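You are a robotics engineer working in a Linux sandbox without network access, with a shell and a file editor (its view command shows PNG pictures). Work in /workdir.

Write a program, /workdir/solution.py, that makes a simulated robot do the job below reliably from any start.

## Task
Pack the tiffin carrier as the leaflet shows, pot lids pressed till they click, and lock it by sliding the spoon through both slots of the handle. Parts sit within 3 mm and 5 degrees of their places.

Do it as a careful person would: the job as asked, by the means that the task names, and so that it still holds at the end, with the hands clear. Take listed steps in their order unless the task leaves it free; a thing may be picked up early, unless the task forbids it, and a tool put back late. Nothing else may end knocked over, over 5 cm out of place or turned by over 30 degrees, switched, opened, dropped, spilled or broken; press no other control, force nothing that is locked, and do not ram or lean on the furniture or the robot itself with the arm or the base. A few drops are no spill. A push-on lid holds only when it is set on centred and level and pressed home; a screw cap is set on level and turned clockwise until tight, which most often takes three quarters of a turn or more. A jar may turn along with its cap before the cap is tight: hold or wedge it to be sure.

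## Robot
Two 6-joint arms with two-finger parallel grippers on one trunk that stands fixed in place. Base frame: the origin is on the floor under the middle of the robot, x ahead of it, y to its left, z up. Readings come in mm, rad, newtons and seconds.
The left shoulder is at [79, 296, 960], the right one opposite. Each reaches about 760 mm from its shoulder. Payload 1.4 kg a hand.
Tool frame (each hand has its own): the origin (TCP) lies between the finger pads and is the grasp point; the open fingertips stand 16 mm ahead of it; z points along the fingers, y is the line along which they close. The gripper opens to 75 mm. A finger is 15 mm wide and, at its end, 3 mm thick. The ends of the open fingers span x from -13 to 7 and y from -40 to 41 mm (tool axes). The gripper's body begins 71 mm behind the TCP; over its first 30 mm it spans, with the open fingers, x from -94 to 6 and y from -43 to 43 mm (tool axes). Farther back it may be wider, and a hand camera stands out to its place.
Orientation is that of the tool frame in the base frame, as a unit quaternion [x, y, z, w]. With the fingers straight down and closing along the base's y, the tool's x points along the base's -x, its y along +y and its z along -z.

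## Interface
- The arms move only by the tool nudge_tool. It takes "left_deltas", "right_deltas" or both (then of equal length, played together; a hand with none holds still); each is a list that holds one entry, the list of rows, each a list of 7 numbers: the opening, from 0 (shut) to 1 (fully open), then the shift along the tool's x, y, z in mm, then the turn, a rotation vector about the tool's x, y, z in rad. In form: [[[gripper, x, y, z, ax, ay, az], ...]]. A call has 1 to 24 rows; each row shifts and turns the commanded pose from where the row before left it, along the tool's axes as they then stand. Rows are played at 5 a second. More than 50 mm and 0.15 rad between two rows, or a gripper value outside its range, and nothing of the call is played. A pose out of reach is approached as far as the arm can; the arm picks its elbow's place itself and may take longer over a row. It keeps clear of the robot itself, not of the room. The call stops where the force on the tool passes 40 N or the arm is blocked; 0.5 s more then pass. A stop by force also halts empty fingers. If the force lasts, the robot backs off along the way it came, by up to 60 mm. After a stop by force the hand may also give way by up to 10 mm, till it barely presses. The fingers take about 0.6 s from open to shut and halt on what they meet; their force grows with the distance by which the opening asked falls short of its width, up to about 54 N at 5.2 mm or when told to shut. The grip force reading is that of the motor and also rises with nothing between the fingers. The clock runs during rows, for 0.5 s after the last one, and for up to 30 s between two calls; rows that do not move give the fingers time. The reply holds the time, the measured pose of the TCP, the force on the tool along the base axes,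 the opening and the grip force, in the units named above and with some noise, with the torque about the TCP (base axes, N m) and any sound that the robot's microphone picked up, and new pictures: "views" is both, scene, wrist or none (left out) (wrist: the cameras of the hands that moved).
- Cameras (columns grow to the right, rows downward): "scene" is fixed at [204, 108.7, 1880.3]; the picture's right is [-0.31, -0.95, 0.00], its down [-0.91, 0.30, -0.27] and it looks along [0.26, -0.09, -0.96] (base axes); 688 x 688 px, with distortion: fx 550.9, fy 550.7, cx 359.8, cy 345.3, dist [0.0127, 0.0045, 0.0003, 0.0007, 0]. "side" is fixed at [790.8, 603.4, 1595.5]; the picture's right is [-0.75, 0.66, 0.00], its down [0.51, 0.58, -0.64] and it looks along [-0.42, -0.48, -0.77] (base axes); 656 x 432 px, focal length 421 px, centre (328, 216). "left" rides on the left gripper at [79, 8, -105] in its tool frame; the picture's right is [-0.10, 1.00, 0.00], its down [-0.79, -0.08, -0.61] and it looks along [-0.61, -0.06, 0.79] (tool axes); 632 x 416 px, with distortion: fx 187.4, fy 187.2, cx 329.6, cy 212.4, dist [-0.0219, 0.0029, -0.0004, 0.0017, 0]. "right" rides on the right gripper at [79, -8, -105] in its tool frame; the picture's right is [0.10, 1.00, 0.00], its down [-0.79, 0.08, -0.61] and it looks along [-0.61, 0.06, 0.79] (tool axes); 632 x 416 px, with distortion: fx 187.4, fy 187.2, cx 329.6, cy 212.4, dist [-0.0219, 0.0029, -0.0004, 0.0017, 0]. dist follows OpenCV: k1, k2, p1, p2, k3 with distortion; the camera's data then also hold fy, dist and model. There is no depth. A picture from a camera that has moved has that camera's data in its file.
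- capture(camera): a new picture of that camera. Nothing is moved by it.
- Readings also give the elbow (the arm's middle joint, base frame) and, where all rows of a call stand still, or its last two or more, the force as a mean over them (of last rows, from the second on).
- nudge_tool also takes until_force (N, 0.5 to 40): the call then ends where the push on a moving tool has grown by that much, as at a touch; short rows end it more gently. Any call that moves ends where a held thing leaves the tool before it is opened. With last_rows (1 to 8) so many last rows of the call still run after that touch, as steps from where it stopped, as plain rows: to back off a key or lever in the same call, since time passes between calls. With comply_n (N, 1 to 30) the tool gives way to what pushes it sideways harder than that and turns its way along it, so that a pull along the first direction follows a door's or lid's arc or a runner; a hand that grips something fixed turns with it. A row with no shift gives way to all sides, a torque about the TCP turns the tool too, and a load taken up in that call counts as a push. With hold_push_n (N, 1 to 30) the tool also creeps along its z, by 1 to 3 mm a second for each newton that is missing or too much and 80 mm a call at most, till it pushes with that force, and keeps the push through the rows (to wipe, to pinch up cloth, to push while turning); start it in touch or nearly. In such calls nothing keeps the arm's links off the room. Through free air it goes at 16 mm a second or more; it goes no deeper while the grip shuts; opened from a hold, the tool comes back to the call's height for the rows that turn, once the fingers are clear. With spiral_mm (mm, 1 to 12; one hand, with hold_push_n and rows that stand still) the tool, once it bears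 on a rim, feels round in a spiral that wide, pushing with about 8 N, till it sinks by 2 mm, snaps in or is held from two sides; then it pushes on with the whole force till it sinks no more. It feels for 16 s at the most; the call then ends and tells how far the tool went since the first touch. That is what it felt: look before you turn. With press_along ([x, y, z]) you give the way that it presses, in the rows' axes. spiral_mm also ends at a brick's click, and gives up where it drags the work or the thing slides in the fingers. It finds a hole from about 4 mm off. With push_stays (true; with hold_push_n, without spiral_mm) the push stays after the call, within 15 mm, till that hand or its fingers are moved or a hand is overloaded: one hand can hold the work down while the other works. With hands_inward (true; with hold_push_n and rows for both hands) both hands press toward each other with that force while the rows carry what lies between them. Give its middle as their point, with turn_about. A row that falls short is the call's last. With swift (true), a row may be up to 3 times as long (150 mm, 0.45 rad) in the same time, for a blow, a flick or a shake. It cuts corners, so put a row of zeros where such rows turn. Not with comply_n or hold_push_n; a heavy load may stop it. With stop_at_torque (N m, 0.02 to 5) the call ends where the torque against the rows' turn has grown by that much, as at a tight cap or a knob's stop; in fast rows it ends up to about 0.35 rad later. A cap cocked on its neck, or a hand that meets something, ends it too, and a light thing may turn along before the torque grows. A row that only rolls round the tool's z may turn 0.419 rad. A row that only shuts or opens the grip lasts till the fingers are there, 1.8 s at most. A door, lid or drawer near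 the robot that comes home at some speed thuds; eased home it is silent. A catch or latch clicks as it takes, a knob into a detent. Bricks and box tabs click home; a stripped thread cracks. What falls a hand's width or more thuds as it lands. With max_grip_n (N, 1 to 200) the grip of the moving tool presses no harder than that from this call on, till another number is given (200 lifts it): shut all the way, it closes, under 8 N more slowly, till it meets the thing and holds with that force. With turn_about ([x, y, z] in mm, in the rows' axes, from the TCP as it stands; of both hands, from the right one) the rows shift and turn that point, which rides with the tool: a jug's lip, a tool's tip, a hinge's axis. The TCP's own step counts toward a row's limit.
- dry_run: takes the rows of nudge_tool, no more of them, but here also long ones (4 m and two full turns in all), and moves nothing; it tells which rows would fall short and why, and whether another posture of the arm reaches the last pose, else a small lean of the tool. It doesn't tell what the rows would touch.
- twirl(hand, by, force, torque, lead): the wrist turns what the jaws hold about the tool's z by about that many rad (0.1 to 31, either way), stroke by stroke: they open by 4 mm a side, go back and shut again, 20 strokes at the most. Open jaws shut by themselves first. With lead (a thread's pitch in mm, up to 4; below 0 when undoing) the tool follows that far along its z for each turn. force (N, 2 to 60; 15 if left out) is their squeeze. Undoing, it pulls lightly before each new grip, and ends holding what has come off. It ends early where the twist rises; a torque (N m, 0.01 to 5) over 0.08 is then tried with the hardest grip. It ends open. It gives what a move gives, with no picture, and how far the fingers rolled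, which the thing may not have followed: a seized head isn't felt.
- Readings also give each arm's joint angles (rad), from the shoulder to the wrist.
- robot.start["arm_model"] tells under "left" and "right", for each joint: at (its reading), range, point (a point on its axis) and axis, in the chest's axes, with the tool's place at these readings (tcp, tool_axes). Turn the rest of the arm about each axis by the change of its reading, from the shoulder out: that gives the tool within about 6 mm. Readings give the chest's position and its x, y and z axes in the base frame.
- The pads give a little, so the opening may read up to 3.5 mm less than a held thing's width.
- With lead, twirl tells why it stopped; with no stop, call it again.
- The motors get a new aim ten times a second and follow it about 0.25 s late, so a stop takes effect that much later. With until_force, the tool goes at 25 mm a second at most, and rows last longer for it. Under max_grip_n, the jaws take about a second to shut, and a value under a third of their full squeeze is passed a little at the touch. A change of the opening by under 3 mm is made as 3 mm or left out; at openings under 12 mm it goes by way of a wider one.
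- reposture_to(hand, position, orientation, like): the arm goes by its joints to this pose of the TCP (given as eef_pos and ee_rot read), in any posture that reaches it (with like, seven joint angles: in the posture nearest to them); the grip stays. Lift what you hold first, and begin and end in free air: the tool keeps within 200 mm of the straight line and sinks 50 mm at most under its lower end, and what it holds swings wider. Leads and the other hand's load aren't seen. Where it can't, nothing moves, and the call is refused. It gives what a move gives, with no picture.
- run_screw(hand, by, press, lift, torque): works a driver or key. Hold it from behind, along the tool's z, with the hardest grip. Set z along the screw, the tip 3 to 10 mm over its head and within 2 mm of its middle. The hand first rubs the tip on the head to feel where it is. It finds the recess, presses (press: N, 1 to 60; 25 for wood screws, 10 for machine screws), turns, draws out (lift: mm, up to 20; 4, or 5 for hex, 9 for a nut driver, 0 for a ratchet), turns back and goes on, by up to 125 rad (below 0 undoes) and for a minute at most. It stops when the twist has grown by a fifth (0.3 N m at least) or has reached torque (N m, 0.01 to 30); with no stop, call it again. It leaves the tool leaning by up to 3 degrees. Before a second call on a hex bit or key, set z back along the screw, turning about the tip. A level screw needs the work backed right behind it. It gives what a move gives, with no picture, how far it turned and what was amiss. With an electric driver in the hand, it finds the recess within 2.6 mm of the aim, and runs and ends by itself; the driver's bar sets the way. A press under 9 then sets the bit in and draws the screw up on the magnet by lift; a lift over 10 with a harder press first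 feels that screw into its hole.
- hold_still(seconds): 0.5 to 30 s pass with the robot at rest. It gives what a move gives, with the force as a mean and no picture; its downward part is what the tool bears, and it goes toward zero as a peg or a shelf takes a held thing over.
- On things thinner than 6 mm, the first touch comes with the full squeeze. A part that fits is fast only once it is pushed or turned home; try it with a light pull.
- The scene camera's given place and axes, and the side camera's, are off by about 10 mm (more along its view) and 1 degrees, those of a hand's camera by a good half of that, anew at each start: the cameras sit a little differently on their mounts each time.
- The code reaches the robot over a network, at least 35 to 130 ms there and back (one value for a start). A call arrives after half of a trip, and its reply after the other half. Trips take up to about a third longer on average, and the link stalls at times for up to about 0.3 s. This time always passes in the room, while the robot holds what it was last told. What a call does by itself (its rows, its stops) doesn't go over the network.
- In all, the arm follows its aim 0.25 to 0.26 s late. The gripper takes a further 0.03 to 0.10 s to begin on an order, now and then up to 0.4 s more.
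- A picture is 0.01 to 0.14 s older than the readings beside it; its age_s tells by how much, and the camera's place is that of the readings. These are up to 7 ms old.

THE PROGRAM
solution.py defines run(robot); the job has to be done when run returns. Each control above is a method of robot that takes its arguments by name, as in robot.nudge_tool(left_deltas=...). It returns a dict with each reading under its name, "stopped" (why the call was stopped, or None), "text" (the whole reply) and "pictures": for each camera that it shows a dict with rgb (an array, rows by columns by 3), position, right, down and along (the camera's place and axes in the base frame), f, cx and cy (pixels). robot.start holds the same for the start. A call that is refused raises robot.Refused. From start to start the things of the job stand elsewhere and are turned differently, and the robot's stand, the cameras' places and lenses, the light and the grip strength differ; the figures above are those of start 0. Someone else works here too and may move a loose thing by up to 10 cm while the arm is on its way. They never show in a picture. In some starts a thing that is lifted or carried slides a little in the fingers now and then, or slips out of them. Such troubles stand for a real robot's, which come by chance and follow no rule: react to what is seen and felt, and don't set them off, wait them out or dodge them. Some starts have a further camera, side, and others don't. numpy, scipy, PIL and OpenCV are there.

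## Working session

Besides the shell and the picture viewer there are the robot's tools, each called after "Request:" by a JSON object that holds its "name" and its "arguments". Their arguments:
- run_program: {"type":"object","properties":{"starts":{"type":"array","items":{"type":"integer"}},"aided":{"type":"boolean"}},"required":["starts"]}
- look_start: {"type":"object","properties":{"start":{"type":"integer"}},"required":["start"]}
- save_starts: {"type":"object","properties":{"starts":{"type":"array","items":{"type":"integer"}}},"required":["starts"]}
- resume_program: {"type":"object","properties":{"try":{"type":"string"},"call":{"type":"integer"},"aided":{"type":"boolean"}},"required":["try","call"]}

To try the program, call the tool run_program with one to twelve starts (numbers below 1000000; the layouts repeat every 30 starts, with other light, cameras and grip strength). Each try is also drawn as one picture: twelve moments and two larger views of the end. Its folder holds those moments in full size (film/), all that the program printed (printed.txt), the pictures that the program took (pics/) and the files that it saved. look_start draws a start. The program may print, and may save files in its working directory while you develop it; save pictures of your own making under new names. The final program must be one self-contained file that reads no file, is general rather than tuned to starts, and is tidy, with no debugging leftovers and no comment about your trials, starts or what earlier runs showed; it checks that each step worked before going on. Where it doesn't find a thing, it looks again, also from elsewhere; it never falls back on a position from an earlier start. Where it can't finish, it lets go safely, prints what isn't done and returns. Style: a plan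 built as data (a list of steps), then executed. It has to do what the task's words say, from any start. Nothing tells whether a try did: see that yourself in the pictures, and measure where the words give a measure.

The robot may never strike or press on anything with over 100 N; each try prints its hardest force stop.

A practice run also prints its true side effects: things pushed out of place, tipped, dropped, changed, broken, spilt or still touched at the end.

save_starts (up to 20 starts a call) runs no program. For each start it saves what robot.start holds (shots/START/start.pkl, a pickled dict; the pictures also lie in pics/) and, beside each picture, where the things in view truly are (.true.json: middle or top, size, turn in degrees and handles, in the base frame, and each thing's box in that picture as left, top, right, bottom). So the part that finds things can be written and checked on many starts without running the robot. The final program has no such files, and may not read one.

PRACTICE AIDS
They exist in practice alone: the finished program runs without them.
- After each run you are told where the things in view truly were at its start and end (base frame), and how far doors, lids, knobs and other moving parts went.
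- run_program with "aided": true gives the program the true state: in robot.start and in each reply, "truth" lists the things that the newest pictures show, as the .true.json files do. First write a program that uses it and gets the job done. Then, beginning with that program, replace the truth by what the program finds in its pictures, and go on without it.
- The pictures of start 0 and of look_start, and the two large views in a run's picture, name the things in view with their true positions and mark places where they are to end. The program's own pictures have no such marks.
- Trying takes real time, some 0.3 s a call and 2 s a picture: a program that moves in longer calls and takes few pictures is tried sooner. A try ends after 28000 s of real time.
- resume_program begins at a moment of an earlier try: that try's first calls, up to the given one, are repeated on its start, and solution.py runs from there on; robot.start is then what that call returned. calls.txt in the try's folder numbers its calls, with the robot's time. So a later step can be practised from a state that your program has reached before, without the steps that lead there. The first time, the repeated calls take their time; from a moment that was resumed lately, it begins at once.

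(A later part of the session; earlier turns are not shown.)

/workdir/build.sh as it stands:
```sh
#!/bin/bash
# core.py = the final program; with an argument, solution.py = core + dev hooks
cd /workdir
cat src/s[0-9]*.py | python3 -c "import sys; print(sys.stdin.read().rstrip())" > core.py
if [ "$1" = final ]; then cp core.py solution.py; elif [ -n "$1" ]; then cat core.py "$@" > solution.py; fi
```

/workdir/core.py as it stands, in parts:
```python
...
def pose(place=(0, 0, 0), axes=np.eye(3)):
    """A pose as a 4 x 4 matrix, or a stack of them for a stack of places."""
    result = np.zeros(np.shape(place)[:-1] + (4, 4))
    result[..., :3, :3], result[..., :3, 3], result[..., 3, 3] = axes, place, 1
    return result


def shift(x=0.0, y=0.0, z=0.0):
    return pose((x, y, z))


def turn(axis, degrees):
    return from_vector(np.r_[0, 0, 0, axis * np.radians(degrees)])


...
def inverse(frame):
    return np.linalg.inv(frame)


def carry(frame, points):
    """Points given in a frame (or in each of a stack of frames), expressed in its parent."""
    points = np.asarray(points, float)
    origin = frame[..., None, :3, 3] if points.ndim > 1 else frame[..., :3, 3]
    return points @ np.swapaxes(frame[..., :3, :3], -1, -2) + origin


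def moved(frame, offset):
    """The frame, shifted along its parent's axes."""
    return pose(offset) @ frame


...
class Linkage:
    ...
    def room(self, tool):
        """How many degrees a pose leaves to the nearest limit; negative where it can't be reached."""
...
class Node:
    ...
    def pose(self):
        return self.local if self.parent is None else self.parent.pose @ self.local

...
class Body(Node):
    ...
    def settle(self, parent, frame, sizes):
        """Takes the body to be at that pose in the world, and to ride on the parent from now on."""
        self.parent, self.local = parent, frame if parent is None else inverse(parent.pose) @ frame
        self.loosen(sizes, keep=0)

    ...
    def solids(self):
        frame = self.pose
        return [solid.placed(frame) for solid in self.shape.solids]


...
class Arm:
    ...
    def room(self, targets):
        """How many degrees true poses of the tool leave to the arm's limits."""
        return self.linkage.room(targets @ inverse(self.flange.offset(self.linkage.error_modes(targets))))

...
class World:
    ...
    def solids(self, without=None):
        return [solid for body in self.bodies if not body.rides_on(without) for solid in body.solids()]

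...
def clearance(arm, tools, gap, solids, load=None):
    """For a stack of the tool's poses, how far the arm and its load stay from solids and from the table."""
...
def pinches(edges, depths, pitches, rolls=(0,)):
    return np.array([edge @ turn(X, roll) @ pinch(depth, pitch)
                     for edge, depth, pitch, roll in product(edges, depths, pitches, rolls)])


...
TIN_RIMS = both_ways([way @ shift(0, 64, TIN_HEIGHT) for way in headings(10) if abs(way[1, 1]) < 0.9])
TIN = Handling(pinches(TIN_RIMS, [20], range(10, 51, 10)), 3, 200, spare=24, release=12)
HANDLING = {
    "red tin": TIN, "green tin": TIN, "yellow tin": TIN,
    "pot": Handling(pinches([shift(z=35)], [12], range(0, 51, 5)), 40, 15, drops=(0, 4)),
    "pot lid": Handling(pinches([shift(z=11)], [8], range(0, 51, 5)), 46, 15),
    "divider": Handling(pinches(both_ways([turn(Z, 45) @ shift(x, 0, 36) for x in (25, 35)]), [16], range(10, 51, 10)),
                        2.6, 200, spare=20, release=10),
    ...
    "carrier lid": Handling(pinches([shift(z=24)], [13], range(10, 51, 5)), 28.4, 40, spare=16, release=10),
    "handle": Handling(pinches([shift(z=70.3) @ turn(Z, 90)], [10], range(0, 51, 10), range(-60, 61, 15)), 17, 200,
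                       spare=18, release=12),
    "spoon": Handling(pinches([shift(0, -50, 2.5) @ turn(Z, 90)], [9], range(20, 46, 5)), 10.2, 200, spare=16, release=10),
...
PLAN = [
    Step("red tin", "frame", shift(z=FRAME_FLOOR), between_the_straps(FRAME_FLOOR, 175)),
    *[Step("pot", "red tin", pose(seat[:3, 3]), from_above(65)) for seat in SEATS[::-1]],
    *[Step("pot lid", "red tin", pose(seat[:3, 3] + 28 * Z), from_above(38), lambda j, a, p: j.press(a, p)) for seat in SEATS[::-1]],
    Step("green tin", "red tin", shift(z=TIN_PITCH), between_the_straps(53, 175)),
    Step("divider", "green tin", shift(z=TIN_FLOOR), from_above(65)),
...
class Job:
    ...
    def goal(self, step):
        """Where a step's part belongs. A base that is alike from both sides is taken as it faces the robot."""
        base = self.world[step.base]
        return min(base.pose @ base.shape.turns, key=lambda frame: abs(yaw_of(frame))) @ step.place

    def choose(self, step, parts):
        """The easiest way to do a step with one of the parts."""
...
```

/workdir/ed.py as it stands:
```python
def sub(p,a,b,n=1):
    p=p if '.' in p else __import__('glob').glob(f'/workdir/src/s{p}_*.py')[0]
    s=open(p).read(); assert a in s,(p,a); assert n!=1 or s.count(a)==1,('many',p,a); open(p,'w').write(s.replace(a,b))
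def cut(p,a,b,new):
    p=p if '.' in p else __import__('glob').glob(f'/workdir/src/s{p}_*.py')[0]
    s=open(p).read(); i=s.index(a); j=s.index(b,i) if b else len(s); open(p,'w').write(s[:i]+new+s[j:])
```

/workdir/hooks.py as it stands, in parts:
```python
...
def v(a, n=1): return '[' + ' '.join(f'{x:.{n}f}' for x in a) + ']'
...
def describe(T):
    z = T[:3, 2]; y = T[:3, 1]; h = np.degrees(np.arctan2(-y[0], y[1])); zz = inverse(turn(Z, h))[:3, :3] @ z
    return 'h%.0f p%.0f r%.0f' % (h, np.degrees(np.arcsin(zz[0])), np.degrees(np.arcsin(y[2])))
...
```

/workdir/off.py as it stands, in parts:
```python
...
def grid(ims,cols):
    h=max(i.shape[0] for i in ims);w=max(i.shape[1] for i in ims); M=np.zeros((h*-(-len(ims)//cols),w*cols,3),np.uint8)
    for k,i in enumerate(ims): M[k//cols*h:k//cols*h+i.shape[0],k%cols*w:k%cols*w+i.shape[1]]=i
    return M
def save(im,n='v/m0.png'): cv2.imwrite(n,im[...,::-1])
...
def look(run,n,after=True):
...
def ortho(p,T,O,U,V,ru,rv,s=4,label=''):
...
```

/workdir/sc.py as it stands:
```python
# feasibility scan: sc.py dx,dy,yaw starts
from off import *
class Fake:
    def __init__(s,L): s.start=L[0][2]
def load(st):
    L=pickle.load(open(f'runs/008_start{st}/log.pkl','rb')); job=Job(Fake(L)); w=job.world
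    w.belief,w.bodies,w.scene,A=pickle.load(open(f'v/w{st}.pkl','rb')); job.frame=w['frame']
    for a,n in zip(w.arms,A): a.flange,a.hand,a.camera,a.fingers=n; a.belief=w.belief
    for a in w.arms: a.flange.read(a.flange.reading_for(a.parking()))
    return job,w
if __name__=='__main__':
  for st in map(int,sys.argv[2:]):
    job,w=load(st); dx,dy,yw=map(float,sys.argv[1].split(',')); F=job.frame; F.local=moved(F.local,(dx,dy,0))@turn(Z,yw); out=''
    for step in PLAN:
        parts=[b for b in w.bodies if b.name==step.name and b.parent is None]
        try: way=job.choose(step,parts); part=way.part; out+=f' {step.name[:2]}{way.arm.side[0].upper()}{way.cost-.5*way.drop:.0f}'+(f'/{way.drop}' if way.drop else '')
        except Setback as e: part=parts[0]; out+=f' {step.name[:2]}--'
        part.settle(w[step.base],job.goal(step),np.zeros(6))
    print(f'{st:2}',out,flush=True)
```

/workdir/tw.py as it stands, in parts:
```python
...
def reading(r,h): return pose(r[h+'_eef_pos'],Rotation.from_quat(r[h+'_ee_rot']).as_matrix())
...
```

```bash
cd /workdir && export OMP_NUM_THREADS=1; python3 - <<'E'
from ed import *
sub('9',"pinches(TIN_RIMS, [20], range(10, 51, 10)), 3, 200, spare=24","pinches(TIN_RIMS, [20], range(10, 61, 10)), 3, 200, spare=20")
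sub('9',"[10], range(0, 51, 10), range(-60, 61, 15)), 17, 200,\n                       spare=18, release=12","[8], range(0, 51, 10), range(-75, 76, 15)), 17, 200,\n                       spare=12, release=10")
sub('9',"pinches([shift(z=35)], [12], range(0, 51, 5)), 40, 15, drops=(0, 4)","pinches([shift(z=35)], [10], range(0, 56, 5)), 40, 15, release=3, drops=(0, 4)")
sub('9',"pinches([shift(z=11)], [8], range(0, 51, 5)), 46, 15)","pinches([shift(z=11)], [7], range(0, 56, 5)), 45.5, 200, release=3)")
E
./build.sh; cat > sc2.py <<'E'
from sc import *
def detail(job,step,way):
    H=HANDLING[step.name]; a=way.arm; T=way.part.pose@way.pick_turn@way.grip; P=moved(job.goal(step)@way.put_turn@way.grip,way.drop*Z); w=job.world
    c=lambda T,g,wo:clearance(a,T[None],g,w.solids(wo))[0]
    return f'{step.name[:7]} {a.side[0]} c{way.cost:.0f} d{way.drop} {describe(T)} r{a.room(T[None])[0]:.0f} c{c(T,H.width+H.spare,None):.0f} > {describe(P)} r{a.room(P[None])[0]:.0f} c{c(P,H.width+H.release,way.part):.1f}'
for st in map(int,sys.argv[2:]):
    job,w=load(st); dx,dy,yw=map(float,sys.argv[1].split(',')); F=job.frame; F.local=moved(F.local,(dx,dy,0))@turn(Z,yw); print(st,v(F.pose[:2,3],0),[v(a.flange.pose[:3,3]-a.flange.reading[:3,3],0) for a in w.arms])
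    for step in PLAN:
        parts=[b for b in w.bodies if b.name==step.name and b.parent is None]; part=parts[0]
        if 'laddoo' not in step.name:
          try:
            way=job.choose(step,parts); part=way.part
            if way.cost-.5*way.drop>11: print('   ',detail(job,step,way))
          except Setback as e: print('   ',e)
        part.settle(w[step.base],job.goal(step),np.zeros(6))
E
(python3 sc2.py -36,0,-12 0 13 1  > /tmp/a & python3 sc2.py -36,0,-12 29 3 8 > /tmp/b; wait; cat /tmp/a /tmp/b)
```

```text
0 [487 108] ['[-18 0 6]', '[-1 12 5]']
13 [546 -93] ['[0 -5 5]', '[3 11 2]']
    red tin l c28 d0 h-29 p50 r0 r52 c7 > h-42 p50 r-0 r30 c-1.8
1 [533 -35] ['[-14 28 7]', '[-17 29 4]']
29 [569 -5] ['[20 4 8]', '[14 12 4]']
    pot lid l c13 d0 h-50 p40 r-0 r13 c6 > h-71 p40 r-0 r30 c0.0
3 [570 59] ['[9 13 5]', '[23 5 2]']
    pot r c76 d0 h-20 p55 r0 r40 c6 > h29 p55 r0 r44 c-24.5
    pot lid r c14 d0 h20 p35 r0 r72 c6 > h69 p35 r0 r5 c1.3
    pot lid r c30 d0 h-10 p35 r-0 r66 c6 > h29 p35 r0 r6 c-1.7
    roll r c27 d8 h-89 p50 r10 r18 c1 > h79 p50 r10 r14 c-0.2
    roll r c26 d8 h-89 p50 r-10 r19 c1 > h79 p50 r-10 r14 c-0.2
8 [498 48] ['[-2 7 4]', '[14 16 3]']
```

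```bash
cd /workdir && export OMP_NUM_THREADS=1; cat > t.py <<'E'
from off import *
ims=[]
for run,n in [('013_start5',15),('013_start5',9),('014',16),('017',22)]:
    try: w,a,p,t=look(run,n)
    except Exception as e: print(e); continue
    S=w['spoon'].pose; print(run,n,carry(inverse(S),p.pose[:3,3]))
    for z in (0,-11): ims.append(ortho(p,S,(0,0,z),Y,X,(-120,120),(-28,28),2.9,f'{n} z{z}'))
save(grid(ims,2))
E
python3 t.py
```

```text
013_start5 15 [-20.2 -24.2 109.1]
013_start5 9 [ -5.4 123.1 237.4]
014 16 [169.2 -85.8 192.9]
017 22 [169.3 -86.9 173.4]
```

View /workdir/v/m0.png

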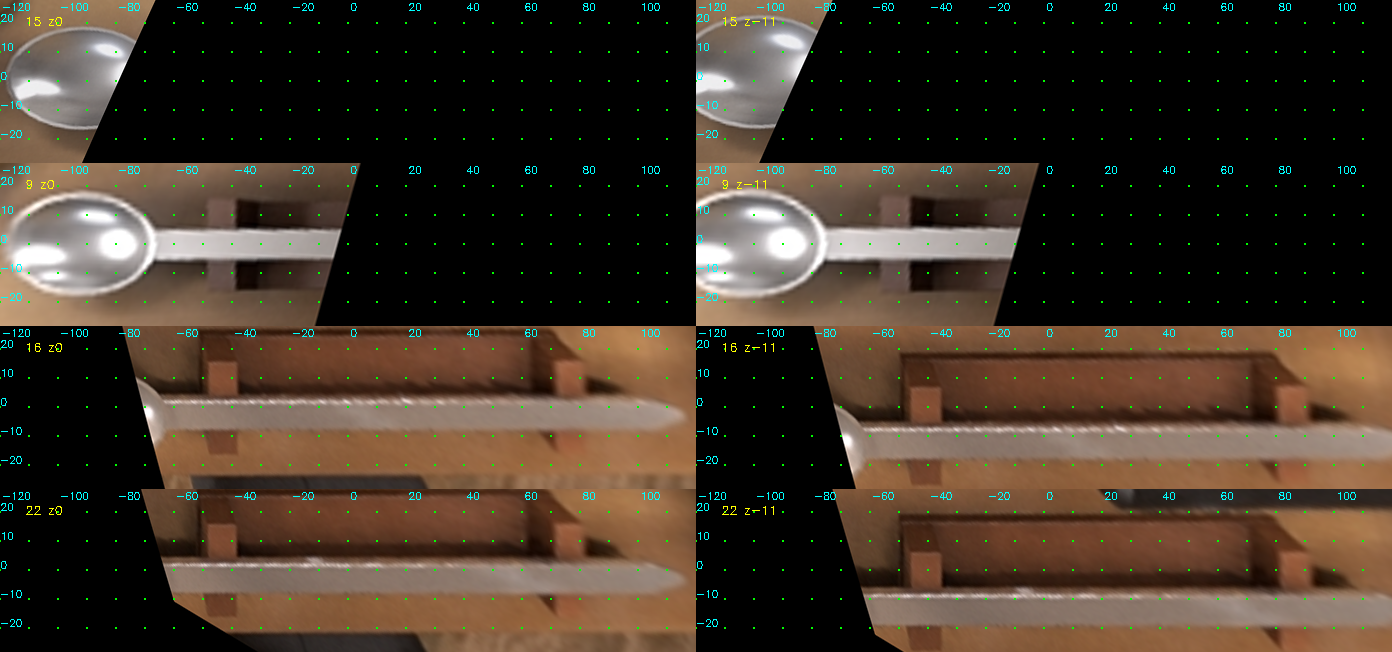

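```bash
cd /workdir && ls && wc -l src/*.py
```

```text
a1.py
a2.py
build.sh
cal.json
cal.pkl
cal.py
calshapes.py
cams.pkl
core.py
crop.py
dev.py
e1.py
e2.py
e3.py
e4.py
e5.py
e6.py
e7.py
ed.py
explib.py
extra.py
fit0.py
fs.py
fs2.py
fs3.py
g1.pkl
g1.py
geo.py
hooks.py
kin.py
m1.py
m2.py
m3.py
mk.py
mont.py
off.py
ov.py
params.json
pics
reg.pkl
runs
sc.py
sc2.py
shots
solution.py
src
start0
t.py
tp.py
ts.py
tsv.py
tw.py
v
  268 src/s1_geometry.py
  213 src/s2_parts.py
  127 src/s3_pictures.py
   70 src/s4_arms.py
  236 src/s5_belief.py
   72 src/s6_search.py
  252 src/s7_world.py
   81 src/s8_planning.py
  218 src/s9_job.py
 1537 total
```

```bash
cd /workdir && cat src/s1*.py src/s2*.py
```

```text
"""Packs the tiffin carrier as its leaflet shows and locks it with the spoon.

Every part is known by its shape. The program finds the parts in its pictures, keeps one estimate of
where they, the hands and the cameras truly are, and works through PLAN step by step. Lengths are in mm.
"""
from dataclasses import dataclass, replace
from itertools import permutations, product

import cv2
import numpy as np
from scipy.sparse.csgraph import dijkstra
from scipy.spatial.transform import Rotation

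# ---------------------------------------------------------------- geometry

X, Y, Z = np.eye(3)
STILL = np.eye(4)[None]


def pose(place=(0, 0, 0), axes=np.eye(3)):
    """A pose as a 4 x 4 matrix, or a stack of them for a stack of places."""
    result = np.zeros(np.shape(place)[:-1] + (4, 4))
    result[..., :3, :3], result[..., :3, 3], result[..., 3, 3] = axes, place, 1
    return result


def shift(x=0.0, y=0.0, z=0.0):
    return pose((x, y, z))


def turn(axis, degrees):
    return from_vector(np.r_[0, 0, 0, axis * np.radians(degrees)])


def from_vector(six):
    """The pose of a shift and a rotation vector."""
    axes = Rotation.from_rotvec(six[..., 3:].reshape(-1, 3)).as_matrix()
    return pose(six[..., :3], axes.reshape(six.shape[:-1] + (3, 3)))


def to_vector(frame):
    return np.r_[frame[:3, 3], Rotation.from_matrix(frame[:3, :3]).as_rotvec()]


def inverse(frame):
    return np.linalg.inv(frame)


def carry(frame, points):
    """Points given in a frame (or in each of a stack of frames), expressed in its parent."""
    points = np.asarray(points, float)
    origin = frame[..., None, :3, 3] if points.ndim > 1 else frame[..., :3, 3]
    return points @ np.swapaxes(frame[..., :3, :3], -1, -2) + origin


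def moved(frame, offset):
    """The frame, shifted along its parent's axes."""
    return pose(offset) @ frame


def unit(vectors):
    vectors = np.asarray(vectors, float)
    return vectors / np.maximum(np.linalg.norm(vectors, axis=-1, keepdims=True), 1e-12)


def dot(a, b):
    return (a * b).sum(-1)


def yaw_of(frame):
    return np.degrees(np.arctan2(frame[1, 0] - frame[0, 1], frame[0, 0] + frame[1, 1]))


def tilt_of(frame):
    return np.degrees(np.arccos(np.clip(frame[2, 2], -1, 1)))


def apart(a, b):
    """The distance and the angle in degrees between two poses."""
    six = to_vector(inverse(a) @ b)
    return np.linalg.norm(six[:3]), np.degrees(np.linalg.norm(six[3:]))


def between(a, b, step, degrees):
    """Even steps on the straight way from pose a (left out) to pose b."""
    distance, angle = apart(a, b)
    count = int(max(1, np.ceil(distance / step), np.ceil(angle / degrees)))
    return a @ from_vector(np.outer(np.arange(1, count + 1) / count, to_vector(inverse(a) @ b)))


def headings(step, span=360):
    """Turns about z, a step apart, that cover a span of degrees."""
    return np.array([turn(Z, angle) for angle in np.arange(-span / 2, span / 2, step)])


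def adjoint(frame):
    """Maps a small motion in the frame's own axes to a twist about the world's origin."""
    result = np.zeros((6, 6))
    result[:3, :3] = result[3:, 3:] = frame[:3, :3]
    result[:3, 3:] = np.cross(frame[:3, 3], frame[:3, :3].T).T
    return result


def pointing(heading, pitch, roll=0.0):
    """A tool that points down, leaned forward by pitch and sideways by roll, then turned to a heading."""
    return turn(Z, heading) @ turn(X, roll) @ turn(Y, 180 - pitch)


# ---------------------------------------------------------------- shapes

@dataclass
class Solid:
    """A box (half sizes) or a tube along z (inner radius, outer radius, half height), padded all round."""
    frame: np.ndarray
    is_tube: bool
    size: np.ndarray
    padding: float = 0.0

    def placed(self, frame):
        return Solid(frame @ self.frame, self.is_tube, self.size, self.padding)

    def half_extent(self):
        return (self.size[[1, 1, 2]] if self.is_tube else self.size) + self.padding

    def distance(self, points):
        """How far points lie outside of the solid (negative inside)."""
        local = (points - self.frame[:3, 3]) @ self.frame[:3, :3]
        if self.is_tube:
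            inner, outer, half = self.size
            radius = np.hypot(local[:, 0], local[:, 1])
            across = np.maximum(radius - outer, inner - radius) if inner else radius - outer
            beyond = np.c_[across, np.abs(local[:, 2]) - half]
        else:
            beyond = np.abs(local) - self.size
        return np.linalg.norm(np.maximum(beyond, 0), axis=1) + np.minimum(beyond.max(1), 0) - self.padding

    def hides(self, eye, points):
        """Which points lie behind the solid, seen from the eye."""
        start = (eye - self.frame[:3, 3]) @ self.frame[:3, :3]
        way = (points - eye) @ self.frame[:3, :3] + 1e-9
        half = np.maximum(self.size + 0.68 * self.padding - 0.25, 0.05)
        ends = (np.stack([-half, half])[:, None] - start) / way
        enter, leave = np.maximum(ends.min(0), 0), np.minimum(ends.max(0), 1)
        if not self.is_tube:
            return enter.max(1) < leave.min(1)

        def crossings(radius):
            a, b = dot(way[:, :2], way[:, :2]), way[:, :2] @ start[:2]
            root = np.sqrt(np.maximum(b * b - a * (start[:2] @ start[:2] - radius ** 2), 0))
            return (-b - root) / a, (-b + root) / a

        first, last = crossings(half[1])
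        enter, leave = np.maximum(enter[:, 2], first), np.minimum(leave[:, 2], last)
        first, last = crossings(self.size[0] + 0.25 if self.size[0] else 0)
        return (enter < leave) & ~((enter >= first) & (leave <= last))

    def balls(self):
        """Points with radii that stand for the solid when it is carried past other things."""
        def spread(half):
            return np.linspace(-half, half, int(np.ceil(half / 5)) + 1)

        if self.is_tube:
            radius, angles = self.size[1], np.linspace(0, 2 * np.pi, int(self.size[1] * 0.6) + 2)[1:]
            points = [(radius * np.cos(a), radius * np.sin(a), z) for a in angles for z in spread(self.size[2])]
        else:
            points = list(product(*map(spread, self.size)))
        return np.c_[carry(self.frame, points), np.full(len(points), self.padding)]


def hidden_by(solids, eye, points):
    """Which of the points lie behind one of the solids."""
    hidden = np.zeros(len(points), bool)
    length = np.linalg.norm(points - eye, axis=1)
    sight = (points - eye) / length[:, None]
    for solid in solids:
        way, reach = solid.frame[:3, 3] - eye, np.linalg.norm(solid.half_extent())
        along = sight @ way
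        near = np.flatnonzero((way @ way - along ** 2 < reach ** 2) & (along < length + reach) & ~hidden)
        if len(near):
            hidden[near] = solid.hides(eye, points[near])
    return hidden


class Shape:
    """The edges and colours by which a thing shows in pictures, and the solids that it fills.

    No other thing on the table can come within `radius` of its origin. `rests` are the poses in which it
    is sought there, `turns` leave it as it is, and `shown` tells which of its six motions can be seen.
    """

    SPACING = 2.5

    def __init__(self, radius=0.0, rests=STILL, turns=STILL, shown=(1, 1, 1, 1, 1, 1)):
        self.radius, self.rests, self.turns, self.shown = radius, rests, turns, np.array(shown)
        self.points = np.zeros((0, 3))
        self.spans = np.zeros((0, 3))
        self.rods = []
        self.globes = []
        self.solids = []
        self.colour = None
        self.spots = self.around = np.zeros((0, 3))

    def path(self, corners, closed=False, spacing=SPACING):
        corners = np.asarray(corners, float)
        if closed:
            corners = np.r_[corners, corners[:1]]
        for a, b in zip(corners[:-1], corners[1:]):
            count = max(1, round(np.linalg.norm(b - a) / spacing))
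            self.points = np.r_[self.points, a + np.outer((np.arange(count) + 0.5) / count, b - a)]
            self.spans = np.r_[self.spans, np.tile((b - a) / count, (count, 1))]

    def circle(self, frame, radius, stretch=1.0):
        count = max(16, round(2 * np.pi * radius / self.SPACING))
        angle = (np.arange(count) + 0.5) * 2 * np.pi / count
        cos, sin, scale = np.cos(angle), np.sin(angle), [radius * stretch, radius, 0]
        self.points = np.r_[self.points, carry(frame, np.c_[cos, sin, cos] * scale)]
        self.spans = np.r_[self.spans, np.c_[-sin, cos, cos] * scale * 2 * np.pi / count @ frame[:3, :3].T]

    def rectangle(self, frame, half_x, half_y, spacing=SPACING):
        corners = np.array([[-1, -1, 0], [1, -1, 0], [1, 1, 0], [-1, 1, 0]]) * [half_x, half_y, 0]
        self.path(carry(frame, corners), closed=True, spacing=spacing)

    def rod(self, a, b, radius):
        self.rods.append((np.array(a, float), np.array(b, float), radius))

    def box(self, low, high, frame=np.eye(4)):
        low, high = np.array(low, float), np.array(high, float)
        self.solids.append(Solid(frame @ pose((low + high) / 2), False, np.abs(high - low) / 2))

    def tube(self, inner, outer, low, high, frame=np.eye(4), padding=0.0):
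        size = np.array([inner, outer, (high - low) / 2])
        self.solids.append(Solid(frame @ shift(z=(low + high) / 2), True, size, padding))

    def paint(self, colour, spots, around=()):
        """The thing has this colour at the spots, and what lies around it has not."""
        self.colour, self.spots, self.around = colour, np.array(spots, float), np.array(around, float).reshape(-1, 3)

    def outline(self, eye):
        """Edge points and the stretch of edge that each stands for, as seen from a place."""
        points, spans = [self.points], [self.spans]
        for a, b, radius in self.rods:
            axis = unit(b - a)
            out = eye - a - axis * ((eye - a) @ axis)
            if np.linalg.norm(out) < 1.05 * radius:
                continue
            cos = radius / np.linalg.norm(out)
            count = max(1, round(np.linalg.norm(b - a) / self.SPACING))
            middle = a + np.outer((np.arange(count) + 0.5) / count, b - a)
            for sin in np.sqrt(1 - cos ** 2) * np.array([-1, 1]):
                points.append(middle + radius * (cos * unit(out) + sin * np.cross(axis, unit(out))))
                spans.append(np.tile((b - a) / count, (count, 1)))
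        for centre, radii in self.globes:
            out = (eye - centre) / radii
            cos = min(0.9, 1 / np.linalg.norm(out))
            sin = np.sqrt(1 - cos ** 2)
            u = unit(np.cross(out, [0.31, 0.83, 0.02]))
            v = np.cross(unit(out), u)
            angle = np.arange(48)[:, None] * np.pi / 24
            points.append(centre + radii * (cos * unit(out) + sin * (np.cos(angle) * u + np.sin(angle) * v)))
            spans.append(radii * sin * np.pi / 24 * (np.cos(angle) * v - np.sin(angle) * u))
        return np.concatenate(points), np.concatenate(spans)


def ring(radius, z, count=12):
    angle = (np.arange(count) + 0.5) * 2 * np.pi / count
    return np.c_[radius * np.cos(angle), radius * np.sin(angle), np.full(count, z)]


# ---------------------------------------------------------------- the parts
# Each part's origin is the middle of its underside; y runs from strap to strap.

HALF_TURNS, ANY_TURN = headings(180), headings(10)
ROUND = dict(turns=ANY_TURN, shown=(1, 1, 1, 1, 1, 0))
ALONG_Y = turn(X, -90)
TIN_RADIUS, TIN_BORE, TIN_HEIGHT, TIN_FLOOR, TIN_PITCH = 66.0, 62.8, 56.0, 3.0, 50.0
FRAME_FLOOR, STRAP_INSIDE, STRAP_OUTSIDE, STRAP_TOP = 3.7, 67.6, 70.4, 210.7
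TIN_BAND = ring(TIN_RADIUS, 23, 24)
SEATS = [turn(Z, angle) @ shift(34.0, 0, TIN_FLOOR) for angle in (0, 120, 240)]


def frame_shape():
    shape = Shape(60, headings(4, 180), HALF_TURNS)
    shape.circle(shift(z=7), 65.4)
    shape.circle(shift(z=7), TIN_BORE)
    shape.tube(0, TIN_BORE, 0, FRAME_FLOOR)
    shape.tube(TIN_BORE, 65.4, 0, 7)
    for side in HALF_TURNS:
        for y in STRAP_INSIDE, STRAP_OUTSIDE:
            half = np.array([[13, y, 10], [13, y, 199], [8.3, y, STRAP_TOP]])
            shape.path(carry(side, np.r_[half, half[::-1] * [-1, 1, 1]]))
            shape.rectangle(side @ shift(0, y, 182.5) @ ALONG_Y, 7, 3.3)
        shape.box((-13, STRAP_INSIDE, 0), (13, STRAP_OUTSIDE, 200), side)
        shape.box((-9, STRAP_INSIDE, 200), (9, STRAP_OUTSIDE, STRAP_TOP), side)
    shape.paint("steel", np.r_[ring(8, FRAME_FLOOR), ring(52, FRAME_FLOOR)], ring(76, 4))
    return shape


def tin_shape(colour):
    shape = Shape(60, headings(6, 180), STILL if colour == "red" else HALF_TURNS)
    for radius, z in (TIN_RADIUS, TIN_HEIGHT), (TIN_BORE, TIN_HEIGHT), (TIN_RADIUS, 34.2), (TIN_RADIUS, 12.6):
        shape.circle(shift(z=z), radius)
    shape.rod((0, 0, 12), (0, 0, 54), TIN_RADIUS)
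    shape.tube(TIN_BORE, TIN_RADIUS, 6, TIN_HEIGHT)
    shape.tube(0, 61, 0, TIN_FLOOR)
    shape.tube(58, 62, TIN_FLOOR, 7)
    for side in HALF_TURNS:
        for x, y, z in (17.4, 75.8, 50), (14.8, 73.2, 50), (17.4, 75.8, 40.2):
            shape.path(carry(side, [(-x, 65, z), (-x, y, z), (x, y, z), (x, 65, z)]), spacing=1.8)
        shape.box((-17.5, 73.2, 40), (17.5, 76, 50), side)
        shape.box((-17.5, 65, 40), (-15, 76, 50), side)
        shape.box((15, 65, 40), (17.5, 76, 50), side)
    if colour == "red":
        for seat in SEATS:
            shape.circle(seat @ shift(z=3), 22.2)
    if colour == "yellow":
        for x in -51, -17, 17, 51:
            shape.box((x - 1.2, -28, TIN_FLOOR), (x + 1.2, 28, 10))
    shape.paint("steel", ring(64.5, TIN_HEIGHT), ring(73, TIN_HEIGHT))
    return shape


def pot_shape():
    shape = Shape(18, **ROUND)
    shape.circle(shift(z=35), 20)
    shape.circle(shift(z=35), 18)
    shape.rod((0, 0, 3), (0, 0, 34), 20)
    shape.tube(18.2, 20, 0, 35)
    shape.tube(0, 18.2, 0, 29.4)
    shape.paint("chutney", ring(9, 29.5), ring(27, 29.5))
    return shape


def pot_lid_shape():
    shape = Shape(20, **ROUND)
    shape.circle(shift(z=11.3), 22.7)
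    shape.circle(shift(z=0.3), 22.7)
    shape.tube(0, 22.7, 0, 11)
    shape.paint("blue", ring(15, 11), ring(30, 8))
    return shape


def divider_shape():
    shape = Shape(30, headings(5, 90), headings(90))
    for angle in 45, -45:
        blade = turn(Z, angle)
        shape.rectangle(blade @ shift(z=36), 60, 1.3)
        shape.box((-60, -1.3, 0), (60, 1.3, 36), blade)
        for x in -60, 60:
            shape.path(carry(blade, [(x, 0, 1), (x, 0, 35)]))
    return shape


def laddoo_shape(colour):
    shape = Shape(16, turns=ANY_TURN, shown=(1, 1, 1, 0, 0, 0))
    shape.globes.append((np.array([0, 0, 17.7]), np.array([19, 19, 17.7])))
    shape.tube(0, 0.7, 17.7, 17.7, padding=18)
    shape.paint(colour, ring(10, 32.5), ring(26, 17.7))
    return shape


def roll_shape():
    shape = Shape(9, headings(10, 180), HALF_TURNS, shown=(1, 1, 1, 1, 0, 1))
    shape.rod((0, -32, 10.3), (0, 32, 10.3), 10.5)
    for y in -35.5, 35.5:
        shape.circle(shift(0, y, 10.3) @ ALONG_Y, 9.5)
    shape.tube(0, 9.5, -35, 35, shift(z=10.3) @ ALONG_Y, padding=1)
    shape.paint("white", [(0, y, 20.8) for y in range(-28, 29, 7)], ring(1, 10.3) * [19, 50, 1])
    return shape


def lid_shape():
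    shape = Shape(50, np.r_[STILL, headings(30) @ shift(z=21) @ turn(X, 21)], **ROUND)
    shape.circle(shift(z=8), TIN_RADIUS)
    shape.circle(shift(z=24), 14.2)
    shape.tube(0, TIN_RADIUS, 5.5, 8)
    shape.tube(0, 61, 0, 5.5)
    shape.tube(0, 14.2, 8, 24)
    shape.paint("black", ring(8, 24), ring(35, 8))
    return shape


def handle_shape():
    shape = Shape(15, headings(6, 180), HALF_TURNS)
    shape.rod((0, -37, 70.3), (0, 37, 70.3), 8.5)
    shape.tube(0, 8.5, -38, 38, shift(z=70.3) @ ALONG_Y)
    for side in HALF_TURNS:
        shape.circle(side @ shift(0, 38, 70.3) @ ALONG_Y, 8.5)
        shape.rectangle(side @ shift(0, 69.3, 42.8), 17.3, 5.6)
        shape.rectangle(side @ shift(0, 75, 13.5) @ ALONG_Y, 8.5, 4.5)
        for x, y in product((-17.3, 17.3), (63.7, 74.9)):
            shape.path(carry(side, [(x, y, 1), (x, y, 42)]))
        shape.box((-17.3, 63.7, 0), (17.3, 74.9, 42.8), side)
        shape.box((-2.5, 38, 68), (2.5, 66, 73), side)
        shape.box((-2.5, 64, 43), (2.5, 71, 70), side)
    shape.paint("black", [(0, y, 78.8) for y in range(-32, 33, 8)], ring(1, 70.3) * [19, 58, 1])
    return shape


def spoon_shape():
    """Its origin lies under the middle of the shank, with the bowl toward -y."""
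    shape = Shape(10, headings(3) @ shift(z=15.7))
    half = np.array([[5.1, -61, 2.5], [5.1, 101, 2.5], [0.5, 113, 2.5]])
    shape.path(np.r_[half, half[::-1] * [-1, 1, 1]])
    shape.circle(shift(0, -88.2, 4), 25.5, stretch=17 / 25.5)
    shape.box((-5.1, -64, 0), (5.1, 104, 2.5))
    shape.box((-2, 104, 0), (2, 113, 2.5))
    for y in -80, -96:
        shape.tube(0, 16, -4, 3.5, shift(y=y))
    shape.paint("steel", [(0, y, 3.6) for y in range(-100, 100, 8)], ring(1, 2.5) * [25, 130, 1])
    return shape


def leaflet_shape():
    shape = Shape(0, headings(2, 60))
    sheet = shift(z=5) @ turn(Y, -60) @ shift(150.5)
    shape.rectangle(sheet, 150.5, 210.5, spacing=7)
    shape.box((-150.5, -210.5, -3), (150.5, 210.5, 0), sheet)
    shape.paint("white", carry(sheet, list(product((-147, -140), range(-200, 201, 50), [0]))))
    return shape


# ---------------------------------------------------------------- the gripper, in its tool frame

# Cuts through a finger: z, x of its back edge, its thickness. Its front edge is straight.
FINGER = np.array([[16, -3, 2.8], [14, -5, 3.1], [8, -11.7, 4.2], [0, -19.8, 5.5], [-10, -28.1, 7.2],
                   [-22, -38, 12], [-34, -51, 17], [-44, -68, 21], [-52, -94, 24.1], [-63, -94, 24.1]])
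FINGER_FRONT = 7.0
PALM = np.array(list(product((-94, 8), (-46, 46), (-62, -88))), float)
MOTOR = np.array(list(product((-70, -15), (-29, 29), (-88, -130))), float)
CAMERA_BALLS = np.array([(x, 0, -120, 7) for x in range(-10, 81, 10)] + [(90, 0, -113, 27)], float)


def finger_cuts(gap):
    """The corners of the cuts through both fingers, as (finger, cut, corner, xyz)."""
    cuts = np.array([list(product((back, FINGER_FRONT), (gap / 2, gap / 2 + thickness), [z]))
                     for z, back, thickness in FINGER])
    return np.array([cuts, cuts * [1, -1, 1]])


def gripper_balls(gap):
    """Points with radii that cover the fingers, the palm, the motor and the camera."""
    balls = []
    for z in np.r_[16:-28:-4, -28:-64:-7]:
        back, thickness = (np.interp(-z, -FINGER[:, 0], FINGER[:, column]) for column in (1, 2))
        x = FINGER_FRONT - 0.35 * thickness
        while True:
            radius = np.interp(x, (back, FINGER_FRONT), (min(thickness, 8), thickness)) / 2
            balls += [(max(x, back + 0.7 * radius), side * (gap / 2 + radius), z, radius) for side in (-1, 1)]
            if x < back + 0.7 * radius:
                break
            x -= radius + 2
    width = max(46, gap / 2 + 24) - 11
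    balls += list(product(np.linspace(-83, -3, 7), np.linspace(-width, width, 6), [-75], [14]))
    balls += [(-84, 0, -96, 16)] + [(-44, 0, z, 30) for z in range(-100, -201, -20)]
    return np.r_[np.array(balls, float), CAMERA_BALLS]


def gripper_shape(gap, side):
    """The edges of the fingers that their own camera sees. The two grippers mirror each other."""
    shape = Shape()
    front = np.c_[np.full(8, 6.9), FINGER[1:9, 2], FINGER[1:9, 0]]
    back = np.c_[FINGER[1:6, 1], (10.4 - FINGER[1:6, 0]) / 22.5, FINGER[1:6, 0]]
    edges = [(sign, edge) for sign in (1, -1) for edge in [front] + [back] * (gap > 40)]
    edges.append((1, np.array([[7.5, 5, -60.9], [7.5, 20, -60.9]])))
    if gap > 60:
        edges += [(1, np.array([[3, 24.15, -61.1], [-14, 24.15, -61.1]])),
                  (-1, np.array([[7.8, -8, -62.9], [7.8, -33, -62.9]])),
                  (-1, np.array([[4.6, -35.1, -64], [4.6, -35.1, -69]]))]
    for sign, edge in edges:
        shape.path((edge + [0, gap / 2, 0]) * [1, -sign * side, 1], spacing=2)
    return shape


def pinch(depth, pitch):
    """The tool's pose when its pads reach that deep below a level edge along x, centred on the origin."""
    cos, sin = np.cos(np.radians(pitch)), np.sin(np.radians(pitch))
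    front = FINGER[0, 0] - (depth + min(sin, 0) * 10) / cos
    span = (26.8 - 0.92 * front) / (cos + 0.92 * sin)
    return pointing(0, pitch) @ shift(span / 2 * cos - FINGER_FRONT, 0, -front - span / 2 * sin)
```

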